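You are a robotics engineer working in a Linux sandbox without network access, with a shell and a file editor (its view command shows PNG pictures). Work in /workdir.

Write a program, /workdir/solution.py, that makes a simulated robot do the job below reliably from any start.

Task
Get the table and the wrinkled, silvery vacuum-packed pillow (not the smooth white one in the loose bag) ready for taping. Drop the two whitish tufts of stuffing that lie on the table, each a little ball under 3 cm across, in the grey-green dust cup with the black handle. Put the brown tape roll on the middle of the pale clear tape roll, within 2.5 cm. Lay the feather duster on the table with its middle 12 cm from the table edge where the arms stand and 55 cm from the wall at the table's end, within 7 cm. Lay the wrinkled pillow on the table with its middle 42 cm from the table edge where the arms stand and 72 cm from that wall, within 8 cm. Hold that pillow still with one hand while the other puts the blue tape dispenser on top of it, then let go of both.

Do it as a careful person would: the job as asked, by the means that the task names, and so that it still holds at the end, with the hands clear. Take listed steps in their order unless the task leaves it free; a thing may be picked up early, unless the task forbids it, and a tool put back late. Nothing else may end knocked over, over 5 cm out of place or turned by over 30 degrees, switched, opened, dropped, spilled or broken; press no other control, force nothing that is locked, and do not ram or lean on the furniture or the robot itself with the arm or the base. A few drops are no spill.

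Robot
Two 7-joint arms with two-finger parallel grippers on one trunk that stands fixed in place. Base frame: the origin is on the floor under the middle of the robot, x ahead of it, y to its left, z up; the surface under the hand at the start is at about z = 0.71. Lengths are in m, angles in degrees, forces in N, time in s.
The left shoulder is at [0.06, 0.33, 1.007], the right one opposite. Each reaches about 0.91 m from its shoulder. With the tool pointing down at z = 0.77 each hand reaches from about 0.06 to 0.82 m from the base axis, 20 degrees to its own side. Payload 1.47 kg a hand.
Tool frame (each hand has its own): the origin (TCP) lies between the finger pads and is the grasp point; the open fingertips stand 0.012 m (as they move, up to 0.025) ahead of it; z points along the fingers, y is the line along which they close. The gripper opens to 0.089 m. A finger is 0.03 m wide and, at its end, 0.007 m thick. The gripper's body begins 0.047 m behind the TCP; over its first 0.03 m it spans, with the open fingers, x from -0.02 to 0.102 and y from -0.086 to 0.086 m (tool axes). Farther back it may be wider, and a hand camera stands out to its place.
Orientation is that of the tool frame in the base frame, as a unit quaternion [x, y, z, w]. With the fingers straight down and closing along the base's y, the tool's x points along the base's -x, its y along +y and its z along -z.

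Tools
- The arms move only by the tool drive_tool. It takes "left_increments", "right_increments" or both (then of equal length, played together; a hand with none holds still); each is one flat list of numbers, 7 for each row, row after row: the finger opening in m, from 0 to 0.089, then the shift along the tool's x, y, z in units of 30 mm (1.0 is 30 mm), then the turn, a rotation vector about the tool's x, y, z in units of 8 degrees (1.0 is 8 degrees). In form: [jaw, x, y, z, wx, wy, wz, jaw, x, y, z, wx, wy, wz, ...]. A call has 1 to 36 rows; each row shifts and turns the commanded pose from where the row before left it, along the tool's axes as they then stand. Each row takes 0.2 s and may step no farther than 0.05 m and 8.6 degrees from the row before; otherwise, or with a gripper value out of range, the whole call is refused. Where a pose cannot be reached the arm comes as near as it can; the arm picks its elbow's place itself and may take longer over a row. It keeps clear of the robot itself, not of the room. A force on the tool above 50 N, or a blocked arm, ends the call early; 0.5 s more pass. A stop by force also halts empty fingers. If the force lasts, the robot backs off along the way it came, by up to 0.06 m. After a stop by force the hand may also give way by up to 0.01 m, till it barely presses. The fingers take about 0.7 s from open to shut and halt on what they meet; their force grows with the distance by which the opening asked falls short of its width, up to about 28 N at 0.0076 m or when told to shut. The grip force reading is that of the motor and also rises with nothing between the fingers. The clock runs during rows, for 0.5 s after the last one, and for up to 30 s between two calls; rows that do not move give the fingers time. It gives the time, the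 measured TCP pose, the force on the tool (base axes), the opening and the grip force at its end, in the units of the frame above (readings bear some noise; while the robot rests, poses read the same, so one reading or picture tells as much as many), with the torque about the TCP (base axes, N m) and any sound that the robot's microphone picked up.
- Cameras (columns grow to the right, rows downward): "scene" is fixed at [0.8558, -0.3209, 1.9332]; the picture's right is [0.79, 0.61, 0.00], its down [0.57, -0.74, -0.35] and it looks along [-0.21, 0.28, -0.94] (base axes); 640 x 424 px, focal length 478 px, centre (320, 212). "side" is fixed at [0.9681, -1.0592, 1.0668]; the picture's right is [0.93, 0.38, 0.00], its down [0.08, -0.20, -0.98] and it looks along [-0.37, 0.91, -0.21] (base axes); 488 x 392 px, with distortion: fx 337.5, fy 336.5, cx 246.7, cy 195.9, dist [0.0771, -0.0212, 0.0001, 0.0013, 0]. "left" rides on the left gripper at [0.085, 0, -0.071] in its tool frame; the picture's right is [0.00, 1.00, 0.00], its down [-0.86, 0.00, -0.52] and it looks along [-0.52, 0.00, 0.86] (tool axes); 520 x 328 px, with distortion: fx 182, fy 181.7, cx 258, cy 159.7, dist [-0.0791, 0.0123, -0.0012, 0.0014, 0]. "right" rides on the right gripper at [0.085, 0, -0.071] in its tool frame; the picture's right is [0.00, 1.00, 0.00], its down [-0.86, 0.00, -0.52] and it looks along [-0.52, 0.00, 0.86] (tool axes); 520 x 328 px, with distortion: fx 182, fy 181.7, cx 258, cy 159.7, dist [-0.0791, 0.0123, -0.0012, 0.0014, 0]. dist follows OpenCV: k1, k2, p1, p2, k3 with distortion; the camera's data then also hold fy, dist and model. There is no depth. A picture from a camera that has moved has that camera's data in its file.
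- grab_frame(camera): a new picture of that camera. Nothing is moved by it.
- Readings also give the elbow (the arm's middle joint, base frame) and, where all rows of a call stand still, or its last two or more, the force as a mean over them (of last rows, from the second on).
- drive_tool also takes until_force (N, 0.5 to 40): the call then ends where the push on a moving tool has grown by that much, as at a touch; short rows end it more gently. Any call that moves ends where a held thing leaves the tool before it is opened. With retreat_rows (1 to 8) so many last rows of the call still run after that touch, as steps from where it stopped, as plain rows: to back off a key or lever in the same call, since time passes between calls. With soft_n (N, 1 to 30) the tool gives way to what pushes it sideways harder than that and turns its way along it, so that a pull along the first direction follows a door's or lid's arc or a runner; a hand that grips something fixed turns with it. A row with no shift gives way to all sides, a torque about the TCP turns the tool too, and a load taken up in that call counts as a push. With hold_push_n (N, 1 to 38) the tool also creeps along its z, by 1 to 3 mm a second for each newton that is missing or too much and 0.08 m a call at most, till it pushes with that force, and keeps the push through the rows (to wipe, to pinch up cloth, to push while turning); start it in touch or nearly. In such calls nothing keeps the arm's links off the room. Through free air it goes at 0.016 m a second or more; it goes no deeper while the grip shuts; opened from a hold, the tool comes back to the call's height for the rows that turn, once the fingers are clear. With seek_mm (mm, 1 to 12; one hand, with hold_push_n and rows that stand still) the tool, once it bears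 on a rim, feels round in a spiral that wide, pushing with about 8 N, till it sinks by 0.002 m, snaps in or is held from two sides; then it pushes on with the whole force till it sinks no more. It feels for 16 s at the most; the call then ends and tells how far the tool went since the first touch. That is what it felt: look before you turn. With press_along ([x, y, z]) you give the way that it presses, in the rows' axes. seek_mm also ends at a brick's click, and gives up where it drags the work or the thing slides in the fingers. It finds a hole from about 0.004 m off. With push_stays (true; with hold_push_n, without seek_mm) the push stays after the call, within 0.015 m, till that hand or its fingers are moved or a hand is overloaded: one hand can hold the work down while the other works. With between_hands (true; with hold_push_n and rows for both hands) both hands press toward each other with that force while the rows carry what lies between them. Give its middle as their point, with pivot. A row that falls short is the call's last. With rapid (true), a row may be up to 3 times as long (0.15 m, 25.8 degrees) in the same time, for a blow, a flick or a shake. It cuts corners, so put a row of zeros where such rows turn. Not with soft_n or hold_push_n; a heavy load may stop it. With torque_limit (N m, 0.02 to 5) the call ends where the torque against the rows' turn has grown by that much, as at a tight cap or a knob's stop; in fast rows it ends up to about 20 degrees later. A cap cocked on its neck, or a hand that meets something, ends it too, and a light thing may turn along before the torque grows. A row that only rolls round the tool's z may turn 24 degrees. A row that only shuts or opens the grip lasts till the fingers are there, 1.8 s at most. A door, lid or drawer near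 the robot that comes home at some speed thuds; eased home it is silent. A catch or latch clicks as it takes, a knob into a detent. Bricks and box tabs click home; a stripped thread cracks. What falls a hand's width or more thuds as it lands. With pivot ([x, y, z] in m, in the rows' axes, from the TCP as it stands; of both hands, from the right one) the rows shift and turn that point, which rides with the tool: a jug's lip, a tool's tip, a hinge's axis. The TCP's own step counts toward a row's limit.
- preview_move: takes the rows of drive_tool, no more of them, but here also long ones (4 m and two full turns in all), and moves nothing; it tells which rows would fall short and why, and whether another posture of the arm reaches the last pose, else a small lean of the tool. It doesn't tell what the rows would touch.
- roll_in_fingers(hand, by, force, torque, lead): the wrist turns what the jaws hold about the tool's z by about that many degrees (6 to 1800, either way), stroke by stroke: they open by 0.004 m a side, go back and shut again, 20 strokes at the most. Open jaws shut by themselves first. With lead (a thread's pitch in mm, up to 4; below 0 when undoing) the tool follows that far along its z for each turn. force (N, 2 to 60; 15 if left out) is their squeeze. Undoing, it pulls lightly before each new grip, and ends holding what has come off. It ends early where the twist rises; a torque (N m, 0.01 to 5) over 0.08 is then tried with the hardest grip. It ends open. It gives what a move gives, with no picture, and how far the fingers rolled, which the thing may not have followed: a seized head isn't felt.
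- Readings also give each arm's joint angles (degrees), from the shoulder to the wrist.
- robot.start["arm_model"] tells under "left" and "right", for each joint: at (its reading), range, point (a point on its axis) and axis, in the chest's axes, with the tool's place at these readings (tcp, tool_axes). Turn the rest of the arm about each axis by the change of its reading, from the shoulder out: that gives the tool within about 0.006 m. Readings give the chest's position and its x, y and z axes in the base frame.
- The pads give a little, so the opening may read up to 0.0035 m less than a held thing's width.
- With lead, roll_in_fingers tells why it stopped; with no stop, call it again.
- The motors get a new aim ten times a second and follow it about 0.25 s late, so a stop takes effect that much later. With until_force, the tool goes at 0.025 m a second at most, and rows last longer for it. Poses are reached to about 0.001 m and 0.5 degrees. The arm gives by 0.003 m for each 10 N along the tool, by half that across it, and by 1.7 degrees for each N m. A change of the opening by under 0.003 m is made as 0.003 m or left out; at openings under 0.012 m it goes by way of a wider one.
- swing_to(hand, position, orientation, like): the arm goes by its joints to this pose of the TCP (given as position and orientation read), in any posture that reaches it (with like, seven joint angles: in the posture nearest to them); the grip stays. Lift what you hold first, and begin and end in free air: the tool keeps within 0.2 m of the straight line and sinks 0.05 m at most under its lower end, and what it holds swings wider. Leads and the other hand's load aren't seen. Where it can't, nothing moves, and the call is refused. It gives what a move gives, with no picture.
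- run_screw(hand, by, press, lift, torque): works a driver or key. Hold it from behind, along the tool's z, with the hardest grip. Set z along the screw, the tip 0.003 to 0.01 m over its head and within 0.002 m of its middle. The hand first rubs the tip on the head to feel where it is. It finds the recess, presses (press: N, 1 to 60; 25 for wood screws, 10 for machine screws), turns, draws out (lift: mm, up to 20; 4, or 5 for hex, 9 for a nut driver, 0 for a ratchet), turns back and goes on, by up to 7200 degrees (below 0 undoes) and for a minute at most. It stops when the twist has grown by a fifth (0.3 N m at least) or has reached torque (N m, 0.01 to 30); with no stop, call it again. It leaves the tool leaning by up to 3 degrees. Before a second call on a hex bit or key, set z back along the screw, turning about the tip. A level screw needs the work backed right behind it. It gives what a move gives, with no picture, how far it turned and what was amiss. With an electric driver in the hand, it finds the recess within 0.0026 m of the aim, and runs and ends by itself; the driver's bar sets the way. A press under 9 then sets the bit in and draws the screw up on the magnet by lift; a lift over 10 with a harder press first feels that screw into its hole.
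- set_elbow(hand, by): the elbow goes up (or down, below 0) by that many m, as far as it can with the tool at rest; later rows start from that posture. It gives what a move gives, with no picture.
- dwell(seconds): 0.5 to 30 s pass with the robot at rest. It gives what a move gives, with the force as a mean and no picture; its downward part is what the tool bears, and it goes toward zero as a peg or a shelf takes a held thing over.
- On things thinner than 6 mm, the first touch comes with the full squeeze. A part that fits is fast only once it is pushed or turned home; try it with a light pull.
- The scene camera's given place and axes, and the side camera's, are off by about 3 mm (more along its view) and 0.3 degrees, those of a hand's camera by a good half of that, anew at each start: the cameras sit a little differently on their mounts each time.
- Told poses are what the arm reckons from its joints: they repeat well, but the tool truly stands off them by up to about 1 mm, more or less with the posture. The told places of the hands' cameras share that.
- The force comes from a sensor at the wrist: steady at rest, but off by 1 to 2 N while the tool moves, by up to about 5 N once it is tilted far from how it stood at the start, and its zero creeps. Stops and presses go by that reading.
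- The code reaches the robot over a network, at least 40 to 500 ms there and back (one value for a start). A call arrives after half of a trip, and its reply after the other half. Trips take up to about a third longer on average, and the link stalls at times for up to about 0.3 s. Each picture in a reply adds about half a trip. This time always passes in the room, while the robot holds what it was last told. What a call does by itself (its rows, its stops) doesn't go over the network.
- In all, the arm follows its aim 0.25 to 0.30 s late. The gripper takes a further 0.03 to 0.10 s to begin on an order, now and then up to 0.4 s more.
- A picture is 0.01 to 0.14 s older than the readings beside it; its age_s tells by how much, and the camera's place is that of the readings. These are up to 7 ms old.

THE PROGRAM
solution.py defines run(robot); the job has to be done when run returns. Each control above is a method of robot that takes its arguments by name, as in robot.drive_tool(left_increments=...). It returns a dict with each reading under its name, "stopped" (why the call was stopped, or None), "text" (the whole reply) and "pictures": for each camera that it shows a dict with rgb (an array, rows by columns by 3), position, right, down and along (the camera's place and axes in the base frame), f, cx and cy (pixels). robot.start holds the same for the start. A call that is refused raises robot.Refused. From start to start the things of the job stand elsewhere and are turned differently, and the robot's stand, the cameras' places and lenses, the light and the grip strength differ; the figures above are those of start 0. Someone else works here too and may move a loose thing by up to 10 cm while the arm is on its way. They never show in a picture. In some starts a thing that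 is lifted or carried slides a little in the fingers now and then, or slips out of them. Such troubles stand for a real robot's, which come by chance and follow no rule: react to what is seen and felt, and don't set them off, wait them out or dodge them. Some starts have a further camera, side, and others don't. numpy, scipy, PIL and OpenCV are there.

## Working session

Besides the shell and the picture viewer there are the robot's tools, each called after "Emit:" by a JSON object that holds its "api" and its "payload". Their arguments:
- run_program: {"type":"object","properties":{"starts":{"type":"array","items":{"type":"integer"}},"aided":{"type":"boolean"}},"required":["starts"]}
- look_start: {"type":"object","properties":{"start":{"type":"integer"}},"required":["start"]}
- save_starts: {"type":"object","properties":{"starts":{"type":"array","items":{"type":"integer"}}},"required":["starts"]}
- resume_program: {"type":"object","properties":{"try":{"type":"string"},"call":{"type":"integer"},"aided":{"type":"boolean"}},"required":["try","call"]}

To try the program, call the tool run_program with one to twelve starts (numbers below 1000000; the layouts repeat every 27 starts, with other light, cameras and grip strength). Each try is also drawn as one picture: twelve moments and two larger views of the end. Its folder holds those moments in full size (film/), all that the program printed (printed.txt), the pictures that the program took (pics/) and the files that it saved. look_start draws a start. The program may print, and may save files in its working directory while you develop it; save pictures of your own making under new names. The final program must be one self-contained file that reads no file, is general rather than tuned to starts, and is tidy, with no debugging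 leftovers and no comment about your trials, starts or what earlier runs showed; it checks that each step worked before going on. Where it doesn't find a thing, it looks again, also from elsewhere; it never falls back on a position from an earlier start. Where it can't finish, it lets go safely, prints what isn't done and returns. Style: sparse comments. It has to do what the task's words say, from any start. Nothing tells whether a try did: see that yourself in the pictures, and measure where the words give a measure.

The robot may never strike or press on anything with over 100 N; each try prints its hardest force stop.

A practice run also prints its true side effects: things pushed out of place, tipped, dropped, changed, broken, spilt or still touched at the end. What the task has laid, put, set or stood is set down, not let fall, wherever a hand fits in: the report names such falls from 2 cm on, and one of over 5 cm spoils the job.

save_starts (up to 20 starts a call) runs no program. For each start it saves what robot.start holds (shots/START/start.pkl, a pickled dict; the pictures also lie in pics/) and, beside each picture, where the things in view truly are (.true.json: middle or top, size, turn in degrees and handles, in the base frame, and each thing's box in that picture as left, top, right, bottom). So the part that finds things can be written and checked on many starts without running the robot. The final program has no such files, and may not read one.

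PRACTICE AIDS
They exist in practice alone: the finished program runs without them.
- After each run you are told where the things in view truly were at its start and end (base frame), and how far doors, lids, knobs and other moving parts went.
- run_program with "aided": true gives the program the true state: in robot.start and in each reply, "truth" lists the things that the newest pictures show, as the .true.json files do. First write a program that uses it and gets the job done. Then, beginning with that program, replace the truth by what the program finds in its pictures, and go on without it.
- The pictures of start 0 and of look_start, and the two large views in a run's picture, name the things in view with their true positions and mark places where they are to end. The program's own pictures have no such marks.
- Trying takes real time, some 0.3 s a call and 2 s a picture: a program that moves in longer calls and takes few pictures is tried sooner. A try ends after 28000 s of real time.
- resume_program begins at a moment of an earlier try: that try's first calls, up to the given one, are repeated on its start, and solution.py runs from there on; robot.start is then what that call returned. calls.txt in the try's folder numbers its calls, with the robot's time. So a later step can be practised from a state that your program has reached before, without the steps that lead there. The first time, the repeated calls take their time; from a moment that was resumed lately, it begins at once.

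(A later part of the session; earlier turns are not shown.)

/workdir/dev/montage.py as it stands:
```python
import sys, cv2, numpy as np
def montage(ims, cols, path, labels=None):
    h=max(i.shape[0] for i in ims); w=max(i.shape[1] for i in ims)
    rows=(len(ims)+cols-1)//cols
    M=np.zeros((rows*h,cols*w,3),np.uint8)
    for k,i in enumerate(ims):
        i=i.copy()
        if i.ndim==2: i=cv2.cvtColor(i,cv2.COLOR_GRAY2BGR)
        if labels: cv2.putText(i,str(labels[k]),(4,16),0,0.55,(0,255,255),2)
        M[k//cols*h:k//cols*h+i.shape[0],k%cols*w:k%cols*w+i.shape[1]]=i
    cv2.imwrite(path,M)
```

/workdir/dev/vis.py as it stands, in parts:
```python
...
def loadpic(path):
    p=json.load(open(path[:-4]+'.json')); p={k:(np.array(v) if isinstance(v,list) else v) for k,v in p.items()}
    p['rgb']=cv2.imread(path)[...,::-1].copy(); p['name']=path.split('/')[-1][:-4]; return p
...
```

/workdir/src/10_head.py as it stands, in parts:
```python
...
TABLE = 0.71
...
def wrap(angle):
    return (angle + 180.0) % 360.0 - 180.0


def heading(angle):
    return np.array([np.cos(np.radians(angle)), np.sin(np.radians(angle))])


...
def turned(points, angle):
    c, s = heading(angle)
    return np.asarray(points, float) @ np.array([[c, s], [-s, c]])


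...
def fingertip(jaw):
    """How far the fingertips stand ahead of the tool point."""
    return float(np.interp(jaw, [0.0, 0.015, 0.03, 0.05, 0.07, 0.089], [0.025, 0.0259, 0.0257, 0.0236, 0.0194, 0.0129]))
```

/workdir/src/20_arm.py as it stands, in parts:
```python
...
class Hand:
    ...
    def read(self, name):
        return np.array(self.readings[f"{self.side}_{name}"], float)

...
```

Emit:
{"api": "run_program", "payload": {"starts": [1,5], "aided": true}}

```text
start 1: the program ran to its end; ended at 57 s after 35 calls; force stops 0; side effects: none; picture: runs/009_start1/film.png
truly, at the start (base frame, m): stuffing tuft middle [0.512, -0.275, 0.715], turned -57.0 degrees; dust cup middle [0.274, -0.541, 0.771], turned 85.0 degrees; stuffing tuft middle [0.499, -0.061, 0.715], turned -117.0 degrees; packing tape roll middle [0.635, 0.406, 0.734], turned 82.0 degrees; packing tape roll middle [0.294, 0.457, 0.734], turned 112.0 degrees; feather duster middle [0.93, 0.486, 0.727], turned -170.0 degrees; packing table back strip top [0.315, -0.15, 0.71], turned 90.0 degrees; vacuum-packed pillow middle [0.82, 0.041, 0.74]; packing table middle [0.64, -0.107, 0.355], turned 90.0 degrees; tape dispenser middle [0.512, 0.465, 0.74], turned 7.0 degrees; tape brake middle [0.48, 0.424, 0.74], turned to -0.0 degrees (shut 0.0, open 2.0); packing tape roll middle [0.518, 0.433, 0.74], turned to 0.0 degrees (shut 0.0, open 360.0); shipping label middle [0.5, 0.24, 0.71], turned -98.0 degrees
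truly, at the end (base frame, m): stuffing tuft middle [0.512, -0.275, 0.715], turned -57.0 degrees; dust cup middle [0.274, -0.541, 0.771], turned 85.0 degrees; stuffing tuft middle [0.499, -0.061, 0.715], turned -117.0 degrees; packing tape roll middle [0.635, 0.406, 0.734], turned 82.0 degrees; packing tape roll middle [0.294, 0.457, 0.734], turned 112.0 degrees; feather duster middle [0.93, 0.486, 0.727], turned -170.0 degrees; packing table back strip top [0.315, -0.15, 0.71], turned 90.0 degrees; vacuum-packed pillow middle [0.82, 0.041, 0.74]; packing table middle [0.64, -0.107, 0.355], turned 90.0 degrees; tape dispenser middle [0.512, 0.465, 0.74], turned 7.0 degrees; tape brake middle [0.48, 0.424, 0.74], turned to -0.0 degrees (shut 0.0, open 2.0); marker pen middle [0.3, -0.8, 0.719], turned 90.0 degrees; packing tape roll middle [0.518, 0.433, 0.74], turned to 0.0 degrees (shut 0.0, open 360.0); shipping label middle [0.5, 0.24, 0.71], turned -98.0 degrees; pillow middle [0.704, -0.696, 0.752]; clear packing bag middle [0.771, -0.7, 0.738]
truly, parts that move: tape brake turns from 0 (shut) to 2 (open) degrees: -0 at the start, -0 to -0 on the way, -0 at the end; packing tape roll turns from 0 (shut) to 360 (open) degrees: 0 at the start, 0 to 0 on the way, 0 at the end
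True True
right (0.4, -0.33, 0.95, 0, 10) True 9.1 [-4.000e-01 -3.260e+01  5.000e-01  1.522e+02  2.000e-01  5.060e+01
  1.000e-01] 0.002 -0.3291
right (0.4, -0.1, 0.95, 0, 10) True 14.3 [ 24.8 -16.   11.4 138.4  -3.7  49.5  38.4] 0.017 -0.3339
right (0.61, -0.1, 0.95, 0, 22) True 16.9 [ 18.2  12.6   7.1 111.1 -17.3  37.7  37. ] 0.006 -0.2879
right (0.79, -0.08, 0.96, 0, 35) True 19.7 [ 19.4  41.    2.4  72.7 -23.1  35.5  36.3] 0.004 -0.251
right (0.81, -0.3, 0.96, 0, 35) True 23.4 [ -4.8  35.2   9.2  84.2 -13.3  26.5  11.1] 0.015 -0.339
right (0.62, -0.32, 0.95, 0, 22) True 26.1 [-11.8   4.9  13.3 122.2  -2.9  31.    3.4] 0.005 -0.334
right (0.61, -0.55, 0.95, 0, 22) True 29.1 [-27.9  11.6   4.3 112.6  13.5  36.4 -33.5] 0.004 -0.378
right (0.4, -0.55, 0.95, 0, 10) True 32.5 [-33.1 -17.1  -2.3 139.8   6.8  49.1 -39.6] 0.004 -0.3122
left (0.4, 0.33, 0.95, 0, 10) True 34.4 [  3.7 -32.5  -3.5 152.   -2.5  50.7   2.1] 0.012 0.3411
left (0.4, 0.11, 0.95, 0, 10) True 38.0 [ 13.1 -18.2  21.1 139.6   1.4  49.3  33. ] 0.036 0.3219
left (0.61, 0.11, 0.95, 0, 22) True 42.5 [ 28.6  11.5  -5.1 112.9 -12.9  36.1  32.8] 0.004 0.282
left (0.8, 0.12, 0.96, 0, 35) True 46.0 [ 22.   39.8  -6.4  75.4 -11.8  32.   26.4] 0.01 0.2499
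left (0.83, 0.33, 0.98, 0, 35) True 49.6 [-1.3 37.8  1.9 76.  -1.9 31.2  1. ] 0.003 0.3329
left (0.62, 0.33, 0.96, 0, 22) True 53.2 [ -2.3   4.    2.3 121.4  -0.4  32.5   0.3] 0.001 0.3309

start 5: the program ran to its end; ended at 58 s after 35 calls; force stops 0; side effects: none; picture: runs/009_start5/film.png
truly, at the start (base frame, m): stuffing tuft middle [0.345, -0.026, 0.715], turned 54.0 degrees; dust cup middle [0.434, -0.403, 0.771], turned -13.0 degrees; stuffing tuft middle [0.639, -0.333, 0.715], turned 62.0 degrees; packing tape roll middle [0.461, 0.531, 0.734], turned -140.0 degrees; packing tape roll middle [0.309, 0.375, 0.734], turned -86.0 degrees; feather duster middle [0.93, 0.386, 0.727], turned -170.0 degrees; packing table back strip top [0.315, -0.25, 0.71], turned 90.0 degrees; vacuum-packed pillow middle [0.82, -0.059, 0.74]; packing table middle [0.64, -0.207, 0.355], turned 90.0 degrees; tape dispenser middle [0.619, 0.163, 0.74], turned -46.0 degrees; tape brake middle [0.567, 0.164, 0.74], turned to -0.0 degrees (shut 0.0, open 2.0); shipping label middle [0.5, 0.14, 0.71], turned -98.0 degrees
truly, at the end (base frame, m): stuffing tuft middle [0.345, -0.026, 0.715], turned 54.0 degrees; dust cup middle [0.434, -0.403, 0.771], turned -13.0 degrees; stuffing tuft middle [0.639, -0.333, 0.715], turned 62.0 degrees; packing tape roll middle [0.461, 0.531, 0.734], turned -140.0 degrees; packing tape roll middle [0.309, 0.375, 0.734], turned -86.0 degrees; feather duster middle [0.93, 0.386, 0.727], turned -170.0 degrees; packing table back strip top [0.315, -0.25, 0.71], turned 90.0 degrees; vacuum-packed pillow middle [0.82, -0.059, 0.74]; packing table middle [0.64, -0.207, 0.355], turned 90.0 degrees; tape dispenser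 middle [0.619, 0.163, 0.74], turned -46.0 degrees; tape brake middle [0.567, 0.164, 0.74], turned to -0.0 degrees (shut 0.0, open 2.0); shipping label middle [0.5, 0.14, 0.71], turned -98.0 degrees; marker pen middle [0.3, -0.9, 0.719], turned 90.0 degrees; pillow middle [0.704, -0.796, 0.752]; packing tape roll middle [0.597, 0.139, 0.74], turned to 0.0 degrees (shut 0.0, open 360.0)
truly, parts that move: tape brake turns from 0 (shut) to 2 (open) degrees: -0 at the start, -0 to -0 on the way, -0 at the end; packing tape roll turns from 0 (shut) to 360 (open) degrees: 0 at the start, 0 to 0 on the way, 0 at the end
True True
right (0.4, -0.33, 0.95, 0, 10) True 9.9 [ -0.7 -32.7   0.5 152.2   0.6  50.5  -0.7] 0.002 -0.3278
right (0.4, -0.1, 0.95, 0, 10) True 15.4 [ 25.8 -16.   10.6 138.5  -4.   49.3  38.5] 0.016 -0.3352
right (0.61, -0.1, 0.95, 0, 22) True 18.4 [ 19.1  12.5   6.1 111.2 -17.   37.6  36.6] 0.005 -0.2869
right (0.79, -0.08, 0.96, 0, 35) True 21.2 [ 19.9  41.    1.7  72.7 -22.4  35.4  35.6] 0.003 -0.2499
right (0.81, -0.3, 0.96, 0, 35) True 25.0 [ -4.2  35.3   8.6  83.8 -12.4  26.9  10.7] 0.014 -0.3382
right (0.62, -0.32, 0.95, 0, 22) True 28.6 [-10.8   5.   12.2 122.2  -2.7  30.9   3.1] 0.005 -0.334
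right (0.61, -0.55, 0.95, 0, 22) True 31.5 [-27.1  11.7   3.4 112.6  14.   36.3 -33.9] 0.003 -0.3781
right (0.4, -0.55, 0.95, 0, 10) True 34.3 [-32.3 -17.3  -3.  140.2   6.5  48.7 -39.2] 0.005 -0.312
left (0.4, 0.33, 0.95, 0, 10) True 36.8 [  3.2 -32.6  -3.  152.2  -2.3  50.4   1.7] 0.01 0.3389
left (0.4, 0.11, 0.95, 0, 10) True 40.5 [ 12.6 -18.6  21.7 139.9   1.6  49.1  32.7] 0.037 0.321
left (0.61, 0.11, 0.95, 0, 22) True 45.9 [ 29.   11.7  -5.4 112.6 -12.8  36.3  32.8] 0.005 0.2811
left (0.8, 0.12, 0.96, 0, 35) True 48.5 [ 22.2  39.9  -6.6  75.5 -11.6  31.8  26.4] 0.011 0.2501
left (0.83, 0.33, 0.98, 0, 35) True 51.5 [-1.5 37.8  2.  76.3 -1.6 30.8  0.7] 0.003 0.3341
left (0.62, 0.33, 0.96, 0, 22) True 54.5 [ -2.2   3.9   2.2 121.5  -0.4  32.6   0.3] 0.001 0.3313
```

```bash
cd /workdir; cat > src/30_view.py <<'EOF'


class View:
    """A picture with its camera, the table's colour cast taken out and the robot masked."""

    def __init__(self, picture):
        self.origin = np.array(picture["position"], float)
        self.axes = np.array([picture["right"], picture["down"], picture["along"]], float)
        self.focal = np.array([picture["f"], picture.get("fy", picture["f"])], float)
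        self.centre = np.array([picture["cx"], picture["cy"]], float)
        self.dist = np.array(picture.get("dist", np.zeros(5)), float)
        rgb = np.asarray(picture["rgb"], np.float32)
        pixels = rgb[::4, ::4].reshape(-1, 3)
        grey = pixels[(np.ptp(pixels, axis=1) < 0.3 * pixels.max(1)) & (pixels.min(1) > 40) & (pixels.max(1) < 245)]
        self.rgb = rgb / (np.median(grey, axis=0) if len(grey) > 50 else np.float32(128))
        self.free = np.ones(rgb.shape[:2], np.uint8)

    def project(self, points):
        local = (np.asarray(points, np.float32) - np.float32(self.origin)) @ np.float32(self.axes.T)
        depth = np.maximum(local[..., 2], 1e-3)
        x, y = np.clip(local[..., 0] / depth, -3, 3), np.clip(local[..., 1] / depth, -3, 3)
        k1, k2, p1, p2, k3 = self.dist.tolist()
        r2 = x * x + y * y
        near = np.minimum(r2, 4.0)
        scale = 1 + near * (k1 + near * (k2 + near * k3))
        u = x * scale + 2 * p1 * x * y + p2 * (r2 + 2 * x * x)
        v = y * scale + p1 * (r2 + 2 * y * y) + 2 * p2 * x * y
        (fx, fy), (cx, cy) = self.focal.tolist(), self.centre.tolist()
        return fx * u + cx, fy * v + cy

    def hide(self, points, margin=3):
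        """Masks the convex hull of the points."""
        points = np.asarray(points, float)
        points = points[(points - self.origin) @ self.axes[2] > 0.005]
        if len(points) > 2:
            hull = cv2.convexHull(np.stack(self.project(points), axis=-1).astype(np.int32))
            cv2.fillConvexPoly(self.free, hull, 0)
            cv2.polylines(self.free, [hull], True, 0, 2 * margin)

    def sample(self, image, points):
        """The image's values at a grid of points, and which of them are in sight."""
        u, v = self.project(points)
        seen = cv2.remap(self.free, u, v, cv2.INTER_NEAREST, borderValue=0) > 0
        return cv2.remap(image, u, v, cv2.INTER_LINEAR, borderMode=cv2.BORDER_REPLICATE), seen
EOF
cat > dev/load.py <<'EOF'
import sys,glob,json,pickle,time; sys.path.insert(0,'/workdir/dev')
from montage import *
from vis import loadpic
def src(*ns):
    return '\n'.join(open(f).read() for f in sorted(glob.glob('/workdir/src/*.py')) if not ns or int(f.split('/')[-1][:2]) in ns)
EOF
python3 - <<'EOF'
exec(open('dev/load.py').read()); exec(src())
# gripper silhouettes in the tool frame
ims=[]
for f,w in [('runs/007_start0/pics',None),('runs/009_start1/pics',None),('runs/005_start0/pics',None)]:
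    fs=sorted(x for x in glob.glob(f+'/*.png') if 'left' in x or 'right' in x)
    print([x.split('/')[-1] for x in fs])
def box(x,y,z): return np.array([[a,b,c] for a in x for b in y for c in z])
def parts(jaw):
    tip=fingertip(jaw); out=[box((-.03,.022),(-.056,.056),(-.09,-.047))]
    for s in (-1,1):
        h=jaw/2
        out.append(np.r_[box((-.016,.016),(s*h,s*(h+.008)),(tip,)),box((-.016,.016),(s*(h-.001),s*(h+.02)),(tip-.045,))])
        out.append(np.r_[box((-.018,.018),(s*h,s*(h+.028)),(tip-.042,tip-.058)),box((-.018,.018),(s*.01,s*(.062+h*.4)),(-.06,))])
    return out
def test(path,jaw):
    p=loadpic(path); v=View(p)
    ax=np.array([[0,1,0],[-.857,0,-.515],[-.515,0,.857]]); R=v.axes.T@ax; tcp=v.origin-R@[.085,0,-.071]
    for q in parts(jaw): v.hide(tcp+q@R.T)
    im=p['rgb'][...,::-1].copy(); im[...,2][v.free==0]=200; return im
f7=sorted(x for x in glob.glob('runs/007_start0/pics/*.png') if 'right' in x)
ims=[test('shots/0/pics/000_left.png',.089),test(f7[1],.05),test(f7[4],.008),test(sorted(glob.glob('runs/009_start1/pics/*left.png'))[2],.02)]
montage(ims,2,'view/a.png')
EOF
```

```text
['000_left.png', '000_right.png', '023_right.png', '025_right.png', '033_right.png', '035_right.png', '038_right.png', '041_right.png', '043_right.png', '045_right.png', '049_left.png', '052_left.png', '054_left.png', '056_left.png', '060_left.png', '063_left.png', '066_left.png']
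['000_left.png', '000_right.png', '005_right.png', '010_right.png', '012_right.png', '015_right.png', '017_right.png', '020_right.png', '022_right.png', '025_right.png', '027_left.png', '030_left.png', '033_left.png', '036_left.png', '038_left.png', '041_left.png']
['000_left.png', '000_right.png', '004_left.png', '005_right.png', '007_left.png', '010_left.png', '012_left.png', '015_left.png', '018_left.png', '022_left.png', '026_left.png']
```

View /workdir/view/a.png

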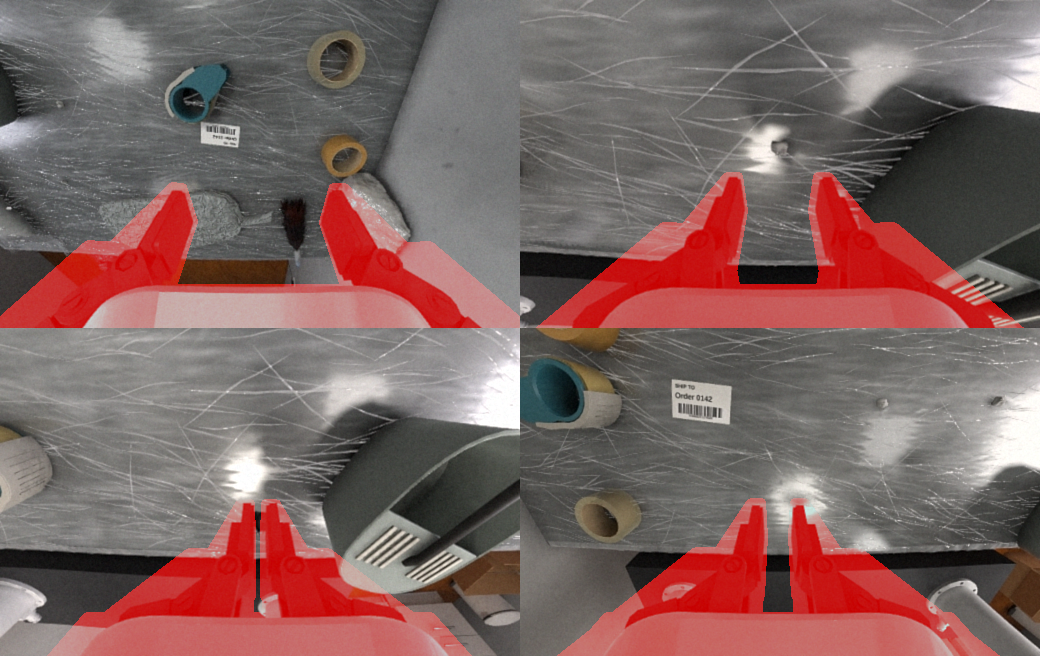

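```bash
cd /workdir; cat >> src/10_head.py <<'EOF'


def corners(xs, ys, zs):
    return np.array([(x, y, z) for x in xs for y in ys for z in zs])


def gripper_parts(jaw):
    """Convex pieces of the gripper in its tool frame."""
    tip, half = fingertip(jaw), jaw / 2
    parts = [corners((-0.03, 0.022), (-0.056, 0.056), (-0.09, -0.047))]
    for s in (-1, 1):
        parts.append(np.r_[corners((-0.016, 0.016), (s * half, s * (half + 0.008)), (tip,)),
                           corners((-0.016, 0.016), (s * half, s * (half + 0.02)), (tip - 0.045,))])
        parts.append(np.r_[corners((-0.018, 0.018), (s * half, s * (half + 0.028)), (tip - 0.042, tip - 0.058)),
                           corners((-0.018, 0.018), (s * 0.01, s * (0.062 + 0.4 * half)), (-0.06,))])
    return parts
EOF
cat >> dev/load.py <<'EOF'
def survey_views(run):
    log=json.load(open(run+'/log.json'))
    fs=[f for f in sorted(glob.glob(run+'/pics/*.png')) if '/000_' not in f]
    out=[]
    for f,s in zip(fs,log['shots']):
        v=View(loadpic(f)); v.cam=s['cam']; v.file=f; v.state=s
        for side in ('left','right'):
            R=Rotation.from_quat(s[side+'_orientation']).as_matrix()
            for q in gripper_parts(s[side+'_gripper_width']): v.hide(np.array(s[side+'_position'])+q@R.T)
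        out.append(v)
    return out,log['truth']
EOF
cat > dev/t_stereo.py <<'EOF'
exec(open('dev/load.py').read()); exec(src())
def grid(x0,x1,y0,y1,res,z):
    X,Y=np.meshgrid(np.arange(x0,x1,res),np.arange(y0,y1,res),indexing='ij')
    return np.dstack([X,Y,np.full_like(X,z)]).astype('f4')
out=[]
for run in sys.argv[1:]:
    V,T=survey_views(run); V=[v for v in V if v.cam!='scene']
    t=time.time(); res=.003
    G=grid(.1,1.15,-.85,.8,res,TABLE)
    S=[v.sample(v.rgb,G) for v in V]
    A=np.array([np.where((m&(np.linalg.norm(G[...,:2]-v.origin[:2],axis=2)<.45))[...,None],s,np.nan) for (s,m),v in zip(S,V)])
    med=np.nan_to_num(np.nanmedian(A,axis=0))
    fs=[]
    for v in V:
        g=np.log(v.rgb.mean(2)+.05); d=cv2.GaussianBlur(g,(0,0),.8)-cv2.GaussianBlur(g,(0,0),3)
        fs.append(d/np.sqrt(cv2.GaussianBlur(d*d,(0,0),5)+.01**2))
    hs=np.arange(-.02,.2,.005); C=[]
    for h in hs:
        G[...,2]=TABLE+h; s1=0;s2=0
        for v,f in zip(V,fs):
            a,m=v.sample(f,G); w=m*np.exp(-((G[...,0]-v.origin[0])**2+(G[...,1]-v.origin[1])**2)/(2*.22**2)).astype('f4')
            if h==hs[0] : pass
            s1=s1+w*a; s2=s2+np.dstack([(w*a)**2,w*w,w])
        num=cv2.GaussianBlur((s1*s1-s2[...,0]).astype('f4'),(0,0),3); den=cv2.GaussianBlur((s2[...,2]**2-s2[...,1]).astype('f4'),(0,0),3)
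        C.append(num/(den+.01))
    C=np.array(C); print(time.time()-t)
    H=hs[C.argmax(0)]
    out+=[np.clip(med[...,::-1]*120,0,255).astype('u1'),cv2.applyColorMap(np.clip((H+.02)/.22*255,0,255).astype('u1'),cv2.COLORMAP_TURBO),np.clip(C[4]*350,0,255).astype('u1')]
montage(out,3,'view/a.png')
EOF
python3 -W ignore dev/t_stereo.py runs/009_start1 runs/009_start5
```

```text
8.233793258666992
5.941494703292847
```

View /workdir/view/a.png

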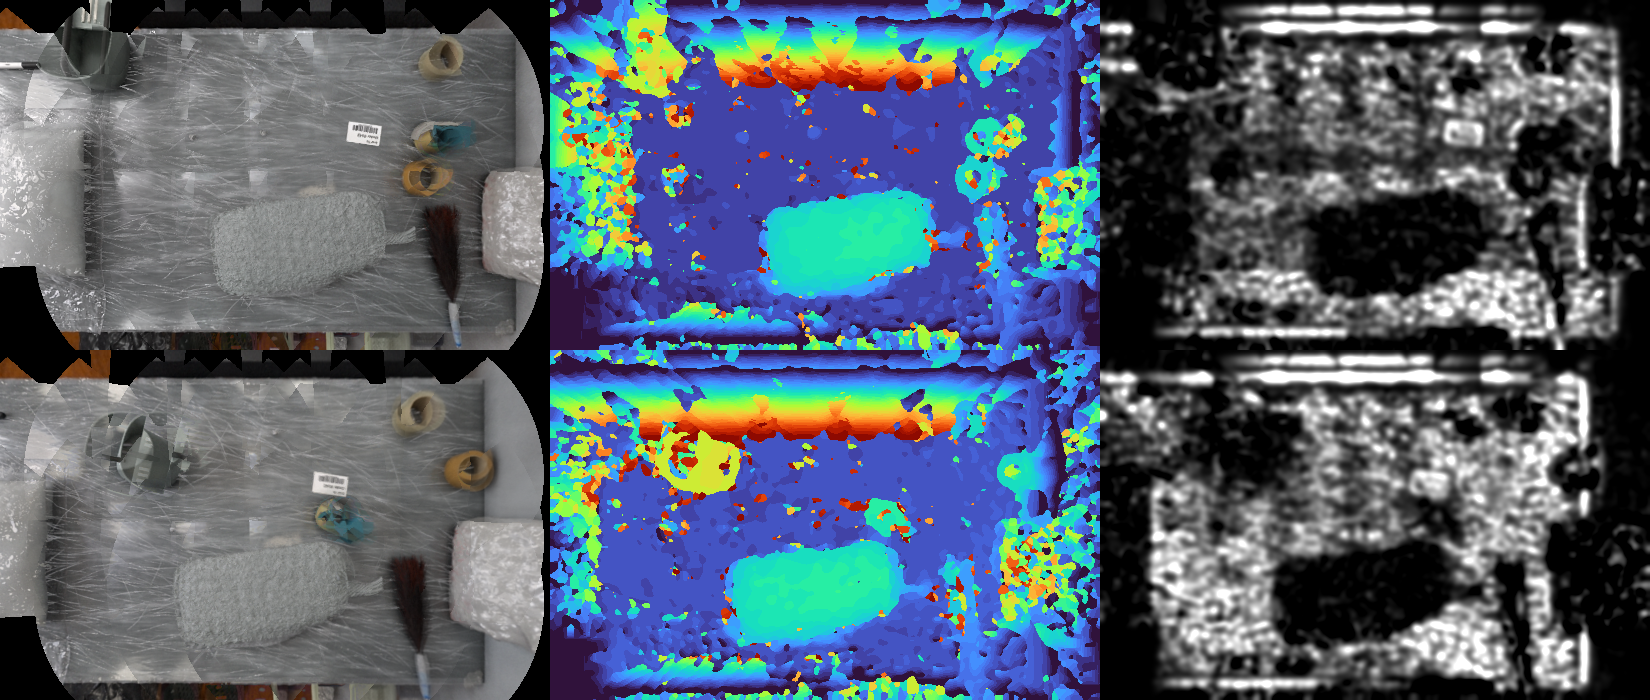

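```bash
cd /workdir
python3 - <<'EOF'
s=open('src/30_view.py').read()
s=s.replace('''        self.free = np.ones(rgb.shape[:2], np.uint8)
''','''        self.free = np.ones(rgb.shape[:2], np.uint8)
        self.channels = {}

    def channel(self, name):
        if name not in self.channels:
            self.channels[name] = np.float32(CHANNELS[name](self.rgb))
        return self.channels[name]
''')
s='''

def lightness(rgb):
    return np.log(rgb.mean(2) + 0.05)


def warmth(rgb):
    rgb = cv2.GaussianBlur(rgb, (0, 0), 0.6)
    return (rgb[..., 0] - rgb[..., 2]) / (rgb.sum(2) + 0.15)


def grain(rgb):
    light = lightness(rgb)
    detail = cv2.GaussianBlur(light, (0, 0), 0.8) - cv2.GaussianBlur(light, (0, 0), 3)
    return detail / np.sqrt(cv2.GaussianBlur(detail * detail, (0, 0), 5) + 1e-4)


# Each channel is scaled so that a clear step in it is about 1.
CHANNELS = {
    "light": lambda rgb: lightness(rgb) / 0.25,
    "dark": lambda rgb: np.clip(-lightness(rgb), 0.1, 1.0) / 0.5,
    "brown": lambda rgb: np.clip((warmth(rgb) - 0.14) / 0.14, 0, 1),
    "pale": lambda rgb: np.interp(warmth(rgb), [0.025, 0.085, 0.22, 0.3], [0, 1, 1, 0]),
    "blue": lambda rgb: np.clip((-warmth(rgb) - 0.06) / 0.1, 0, 1),
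    "grain": grain,
}
'''+s
s+='''

class Grid:
    """A level raster over the table; rows run along x, columns along y."""

    def __init__(self, low, high, cell):
        self.low, self.cell = np.array(low, float), cell
        xs, ys = (np.arange(a, b + cell / 2, cell) for a, b in zip(low, high))
        self.xy = np.stack(np.meshgrid(xs, ys, indexing="ij"), axis=-1).astype(np.float32)

    @classmethod
    def around(cls, centre, half, cell):
        return cls(np.asarray(centre) - half, np.asarray(centre) + half, cell)

    def at(self, height):
        return np.dstack([self.xy, np.full(self.xy.shape[:2], TABLE + height, np.float32)])

    def distance(self, point):
        return np.hypot(self.xy[..., 0] - float(point[0]), self.xy[..., 1] - float(point[1]))

    def blur(self, image, sigma):
        return cv2.GaussianBlur(np.float32(image), (0, 0), sigma / self.cell)

    def disc(self, diameter):
        return cv2.getStructuringElement(cv2.MORPH_ELLIPSE, (int(diameter / self.cell / 2) * 2 + 1,) * 2)

    def steepness(self, view, spread):
        """A weight that favours what the view sees from right above."""
        return np.exp(-0.5 * (self.distance(view.origin) / (spread * float(view.origin[2] - TABLE))) ** 2)

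    def fuse(self, views, channel, height, spread=0.5):
        total, weights = 0.0, 1e-9
        for view in views:
            values, seen = view.sample(view.channel(channel), self.at(height))
            weight = seen * self.steepness(view, spread)
            total, weights = total + weight * values, weights + weight
        return np.float32(total / weights), weights > 1e-4

    def peaks(self, image, apart, count):
        """The best local maxima as (value, row, column)."""
        image, found = image.copy(), []
        for _ in range(count):
            row, column = np.unravel_index(np.argmax(image), image.shape)
            found.append((float(image[row, column]), row, column))
            image[self.distance(self.xy[row, column]) < apart] = -np.inf
        return found
'''
open('src/30_view.py','w').write(s)
EOF
cat > src/40_shapes.py <<'EOF'


def arc(centre, radius, start, end, count):
    return np.asarray(centre) + radius * heading(np.linspace(start, end, count)).T


def rim_pairs(outline, spacing, gaps):
    """Pairs (inner point, outer point, outward normal) along an anticlockwise outline."""
    outline = np.r_[outline, outline[:1]]
    run = np.r_[0, np.cumsum(np.linalg.norm(np.diff(outline, axis=0), axis=1))]

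    def along(lengths):
        return np.stack([np.interp(lengths % run[-1], run, outline[:, k]) for k in (0, 1)], axis=1)

    stops = np.arange(0, run[-1], spacing)
    normals = turned(along(stops + 0.002) - along(stops - 0.002), -90)
    normals /= np.linalg.norm(normals, axis=1, keepdims=True)
    inner, outer = np.array([gaps[k % len(gaps)] for k in range(len(stops))]).T[..., None]
    return np.stack([along(stops) - inner * normals, along(stops) + outer * normals, normals], axis=1)


def flat_pairs(pairs):
    return np.array([(high, low, (0, 0)) for high, low in pairs], float)


def cup_pairs():
    pairs = []
    for s in (-1, 1):
        for k, u in enumerate(s * np.linspace(0.018, 0.072, 7)):
            gap = (0.003, 0.007)[k % 2]
            pairs += [((u, gap), (u, -gap)), ((0.8 * u, 0.078), (0.8 * u, -0.025 - 0.008 * k))]
        for k, v in enumerate(np.linspace(-0.08, 0.04, 10)):
            pairs.append(((s * (0.013 + 0.004 * (k % 2)), v), (0, v)))
        for u in s * (0.025 + 0.0125 * np.arange(4)):
            pairs += [((u, 0.058), (u, 0.073)), ((u, 0.02), (u, 0.005)), ((u, 0.04), (u + s * 0.006, 0.04))]
        for angle in np.radians(np.linspace(8, 80, 8)):
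            rim = np.array([s * 0.082 * np.cos(angle) ** 0.75, -0.105 * np.sin(angle) ** 0.75])
            pairs.append((rim, 0.91 * rim))
    return flat_pairs(pairs)


class Shape:
    """What a thing looks like from above (pairs of points with a step in one channel) and the room it takes."""

    def __init__(self, name, top, discs, channel=None, level=0.0, pairs=None, round_=False, least=0.5):
        self.name, self.top, self.discs = name, top, np.array(discs, float)
        self.channel, self.level, self.pairs, self.round, self.least = channel, level, pairs, round_, least


class Thing:
    def __init__(self, shape, place, yaw=0.0, base=0.0, score=1.0):
        self.shape, self.place, self.yaw, self.base, self.score = shape, np.array(place, float), yaw, base, score

    def point(self, local):
        return self.place + turned(local, self.yaw)

    def discs(self):
        """Its footprint as rows of x, y, radius and height of the top."""
        discs = self.shape.discs
        return np.c_[self.point(discs[:, :2]), discs[:, 2], np.full(len(discs), TABLE + self.base + self.shape.top)]


GAPS = [(0.002, 0.002), (0.005, 0.005), (0.009, 0.009)]
RING = rim_pairs(arc((0, 0), 0.052, 0, 355, 72), 0.0045, GAPS)
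HUB = np.array([0.002, -0.032])
PLATE = np.r_[arc(HUB, 0.0405, 145, 408, 30), [(0.029, 0.02), (0.022, 0.058), (0.015, 0.068), (-0.003, 0.068),
                                                 (-0.024, 0.042), (-0.029, 0.028), (-0.0315, 0.005)]]
PLUME = np.array([(-0.21, -0.036), (-0.06, -0.038), (0.01, -0.025), (0.07, -0.006),
                  (0.07, 0.006), (0.01, 0.025), (-0.06, 0.038), (-0.21, 0.036)])

CUP = Shape("dust cup", 0.123, [(u, v, 0.072) for u in (-0.014, 0.014) for v in (-0.036, 0, 0.036)],
            "light", 0.103, cup_pairs(), least=0.45)
BROWN = Shape("brown roll", 0.048, [(0, 0, 0.052)], "brown", 0.048, RING, round_=True)
PALE = Shape("pale roll", 0.048, [(0, 0, 0.052)], "pale", 0.048, RING, round_=True)
DISPENSER = Shape("tape dispenser", 0.06, [(*HUB, 0.05), (-0.003, 0.018, 0.036), (0.004, 0.05, 0.022)],
                  "blue", 0.06, rim_pairs(PLATE, 0.004, [(0.002, 0.002), (0.004, 0.005), (0.005, 0.009)]))
DUSTER = Shape("feather duster", 0.045,
               [(u, 0, np.interp(u, [-0.06, 0.07], [0.04, 0.015])) for u in np.r_[-0.18:0.07:0.03, 0.08:0.21:0.02]],
               "dark", 0.02, rim_pairs(PLUME, 0.007, [(0.007, 0.007), (0.01, 0.014)]) * [[1], [1], [0]])
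PILLOW = Shape("wrinkled pillow", 0.066,
               [(u, v, 0.06) for u in np.linspace(-0.19, 0.19, 9) for v in (-0.07, 0, 0.07)])
TUFT = Shape("tuft", 0.014, [(0, 0, 0.01)])


def pair_scores(image, seen, pairs, cell, pad):
    """Summed steps and number of pairs in sight, for every cell at least `pad` cells inside the image."""
    rows, columns = image.shape[0] - 2 * pad, image.shape[1] - 2 * pad
    image = np.where(seen, image, np.float32("nan"))
    total, count = np.zeros((2, rows, columns), np.float32)
    for (a, b), (c, d) in np.rint(pairs[:, :2] / cell).astype(int) + pad:
        step = np.clip(image[a:a + rows, b:b + columns] - image[c:c + rows, d:d + columns], -1, 1)
        known = step == step
        total += np.where(known, step, 0)
        count += known
    return total, count


def padded(shape, grid):
    pad = int(np.linalg.norm(shape.pairs[:, :2], axis=-1).max() / grid.cell) + 2
    return Grid(grid.low - pad * grid.cell, np.float64(grid.xy[-1, -1]) + pad * grid.cell, grid.cell), pad


def refine(thing, views, half, cell, yaws):
    shape = thing.shape
    grid = Grid.around(thing.place, half, cell)
    wide, pad = padded(shape, grid)
    yaws = [0.0] if shape.round else thing.yaw + np.asarray(yaws)
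    total, count = np.zeros((2, len(yaws), *grid.xy.shape[:2]))
    for view in views:
        image, seen = view.sample(view.channel(shape.channel), wide.at(thing.base + shape.level))
        for k, yaw in enumerate(yaws):
            pairs = turned(shape.pairs, yaw)
            # A side wall that faces the camera hides the outline there.
            facing = ((view.origin[:2] - thing.place - pairs[:, 0]) * pairs[:, 2]).sum(1) > 0.01
            steps, known = pair_scores(image, seen, pairs[~facing], cell, pad)
            total[k] += steps
            count[k] += known
    scores = total / np.maximum(count, 0.4 * len(shape.pairs))
    smooth = ndimage.gaussian_filter(scores, (0.6, 0.8, 0.8), mode="nearest")
    k, row, column = np.unravel_index(np.argmax(smooth), scores.shape)
    return Thing(shape, grid.xy[row, column], wrap(yaws[k]), thing.base, float(scores[k, row, column]))


def fit(thing, views):
    """Refines a rough pose in the three views that are nearest to it."""
    def usable(view):
        patch = Grid.around(thing.place, 0.04, 0.02).at(thing.base + thing.shape.level)
        return view.sample(view.free, patch)[1].mean() > 0.3

    views = sorted(filter(usable, views), key=lambda view: np.linalg.norm(view.origin - [*thing.place, TABLE]))[:3]
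    return refine(refine(thing, views, 0.016, 0.002, np.arange(-12, 13, 3)), views, 0.004, 0.001, np.arange(-3, 4))


def find(shape, views, low, high, base=0.0, avoid=()):
    """The best match of the shape between two corners of the table, or None."""
    grid = Grid(low, high, 0.004)
    wide, pad = padded(shape, grid)
    image, seen = wide.fuse(views, shape.channel, base + shape.level, spread=0.35)
    yaws = [0.0] if shape.round else np.arange(0, 360, 10.0)
    scores = []
    for yaw in yaws:
        total, count = pair_scores(image, seen, turned(shape.pairs, yaw), grid.cell, pad)
        scores.append(total / np.maximum(count, 0.8 * len(shape.pairs)))
    best, which = np.max(scores, axis=0), np.argmax(scores, axis=0)
    for other in avoid:
        best[grid.distance(other.place) < 0.06] = -1
    peaks = grid.peaks(best, 0.04, 4)
    found = [fit(Thing(shape, grid.xy[row, column], yaws[which[row, column]], base), views)
             for value, row, column in peaks if value > 0.6 * peaks[0][0]]
    thing = max(found, key=lambda thing: thing.score, default=None)
    return thing if thing and thing.score > shape.least else None
EOF
cat > dev/t_shapes.py <<'EOF'
exec(open('dev/load.py').read()); exec(src())
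def truth_of(T):
    g=lambda n:[t for t in T if t['name']==n and 'moves' not in t]
    o={}
    for sh,n,i,dy in [(CUP,'dust cup',0,0),(BROWN,'packing tape roll',0,0),(PALE,'packing tape roll',1,0),(DISPENSER,'tape dispenser',0,0),(DUSTER,'feather duster',0,180)]:
        if len(g(n))>i: o[sh]=(np.array(g(n)[i]['centre'][:2]),g(n)[i]['yaw']+dy)
    return o
def report(tag,V,T):
    s=tag
    for sh,(c,y) in truth_of(T).items():
        sh.least=-1; t=time.time()
        th=find(sh,V,(.2,-.7),(1.0,.68))
        s+=f' | {sh.name[:5]} {np.round((th.place-c)*1000).astype(int)} {0 if sh.round else wrap(th.yaw-y):.0f} s{th.score:.2f}'
    print(s,flush=True)
if __name__=='__main__':
  for run in sys.argv[1:]:
    if run.isdigit():
        st=pickle.load(open(f'shots/{run}/start.pkl','rb')); T=json.load(open(f'shots/{run}/pics/000_scene.true.json'))['things']
        report(run,[View(st['pictures']['scene'])],T)
    else:
        V,T=survey_views(run); report(run[-8:],V[:-1],T)
EOF
time python3 dev/t_shapes.py runs/009_start1 runs/009_start5; time python3 dev/t_shapes.py 0 1 5 10 14 17 18 19 21 36
```

```text
9_start1 | dust  [-1  0] 1 s0.71 | brown [-1 -3] 0 s0.54 | pale  [341 -49] 0 s0.75 | tape  [-4 -3] 1 s0.92 | feath [ 2 -4] -4 s0.66
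9_start5 | dust  [-5 -7] -3 s0.71 | brown [3 2] 0 s0.52 | pale  [154 164] 0 s0.88 | tape  [2 2] 1 s0.68 | feath [ 1 -1] -3 s0.70
0 | dust  [9 1] 1 s0.88 | brown [ 9 -2] 0 s0.53 | pale  [235  75] 0 s0.82 | tape  [11 -3] 1 s0.83 | feath [ 6 -1] -1 s0.79
1 | dust  [ 1 -5] 1 s0.91 | brown [153  16] 0 s0.41 | pale  [14 -5] 0 s0.58 | tape  [ 7 -5] 5 s0.78 | feath [ 7 -9] -4 s0.72
5 | dust  [-12  -2] 2 s0.94 | brown [  8 -69] 0 s0.21 | pale  [-10  -3] 0 s0.61 | tape  [-10   1] 3 s0.77 | feath [-7  4] -5 s0.62
10 | dust  [-15  -6] 2 s0.92 | brown [-2  1] 0 s0.32 | pale  [ 191 -166] 0 s0.81 | tape  [-3 -2] 0 s0.71 | feath [-1 -2] -6 s0.59
14 | dust  [0 6] 0 s0.95 | brown [ 316 -125] 0 s0.41 | pale  [497 -87] 0 s0.54 | tape  [ 2 -5] 3 s0.77 | feath [-571 -635] 75 s0.42
17 | dust  [-1  2] 1 s0.85 | brown [-12 -81] 0 s0.28 | pale  [ 210 -112] 0 s0.83 | tape  [ 0 -6] 4 s0.76 | feath [-667 -302] -96 s0.37
18 | dust  [-3 -8] 1 s0.88 | brown [ 1 -2] 0 s0.46 | pale  [167  67] 0 s0.77 | tape  [ 3 -6] 0 s0.70 | feath [-2 -5] -1 s0.86
19 | dust  [-6 -6] -1 s0.86 | brown [-5 -4] 0 s0.55 | pale  [-4 -4] 0 s0.77 | tape  [-2 -5] 0 s0.85 | feath [-8 -3] 0 s0.91
21 | dust  [1 2] -3 s0.77 | brown [175 -45] 0 s0.42 | pale  [321 -41] 0 s0.86 | tape  [4 4] 3 s0.82 | feath [0 8] 0 s0.81
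36 | dust  [-14   6] -6 s0.77 | brown [-293 -957] 0 s0.29 | pale  [   -1 -1025] 0 s0.19 | tape  [  8 -62] -108 s0.36 | feath [-464 -883] -33 s0.47
real	0m9.997s
user	0m9.757s
sys	0m0.390s

real	0m23.723s
user	0m23.490s
sys	0m0.472s
```

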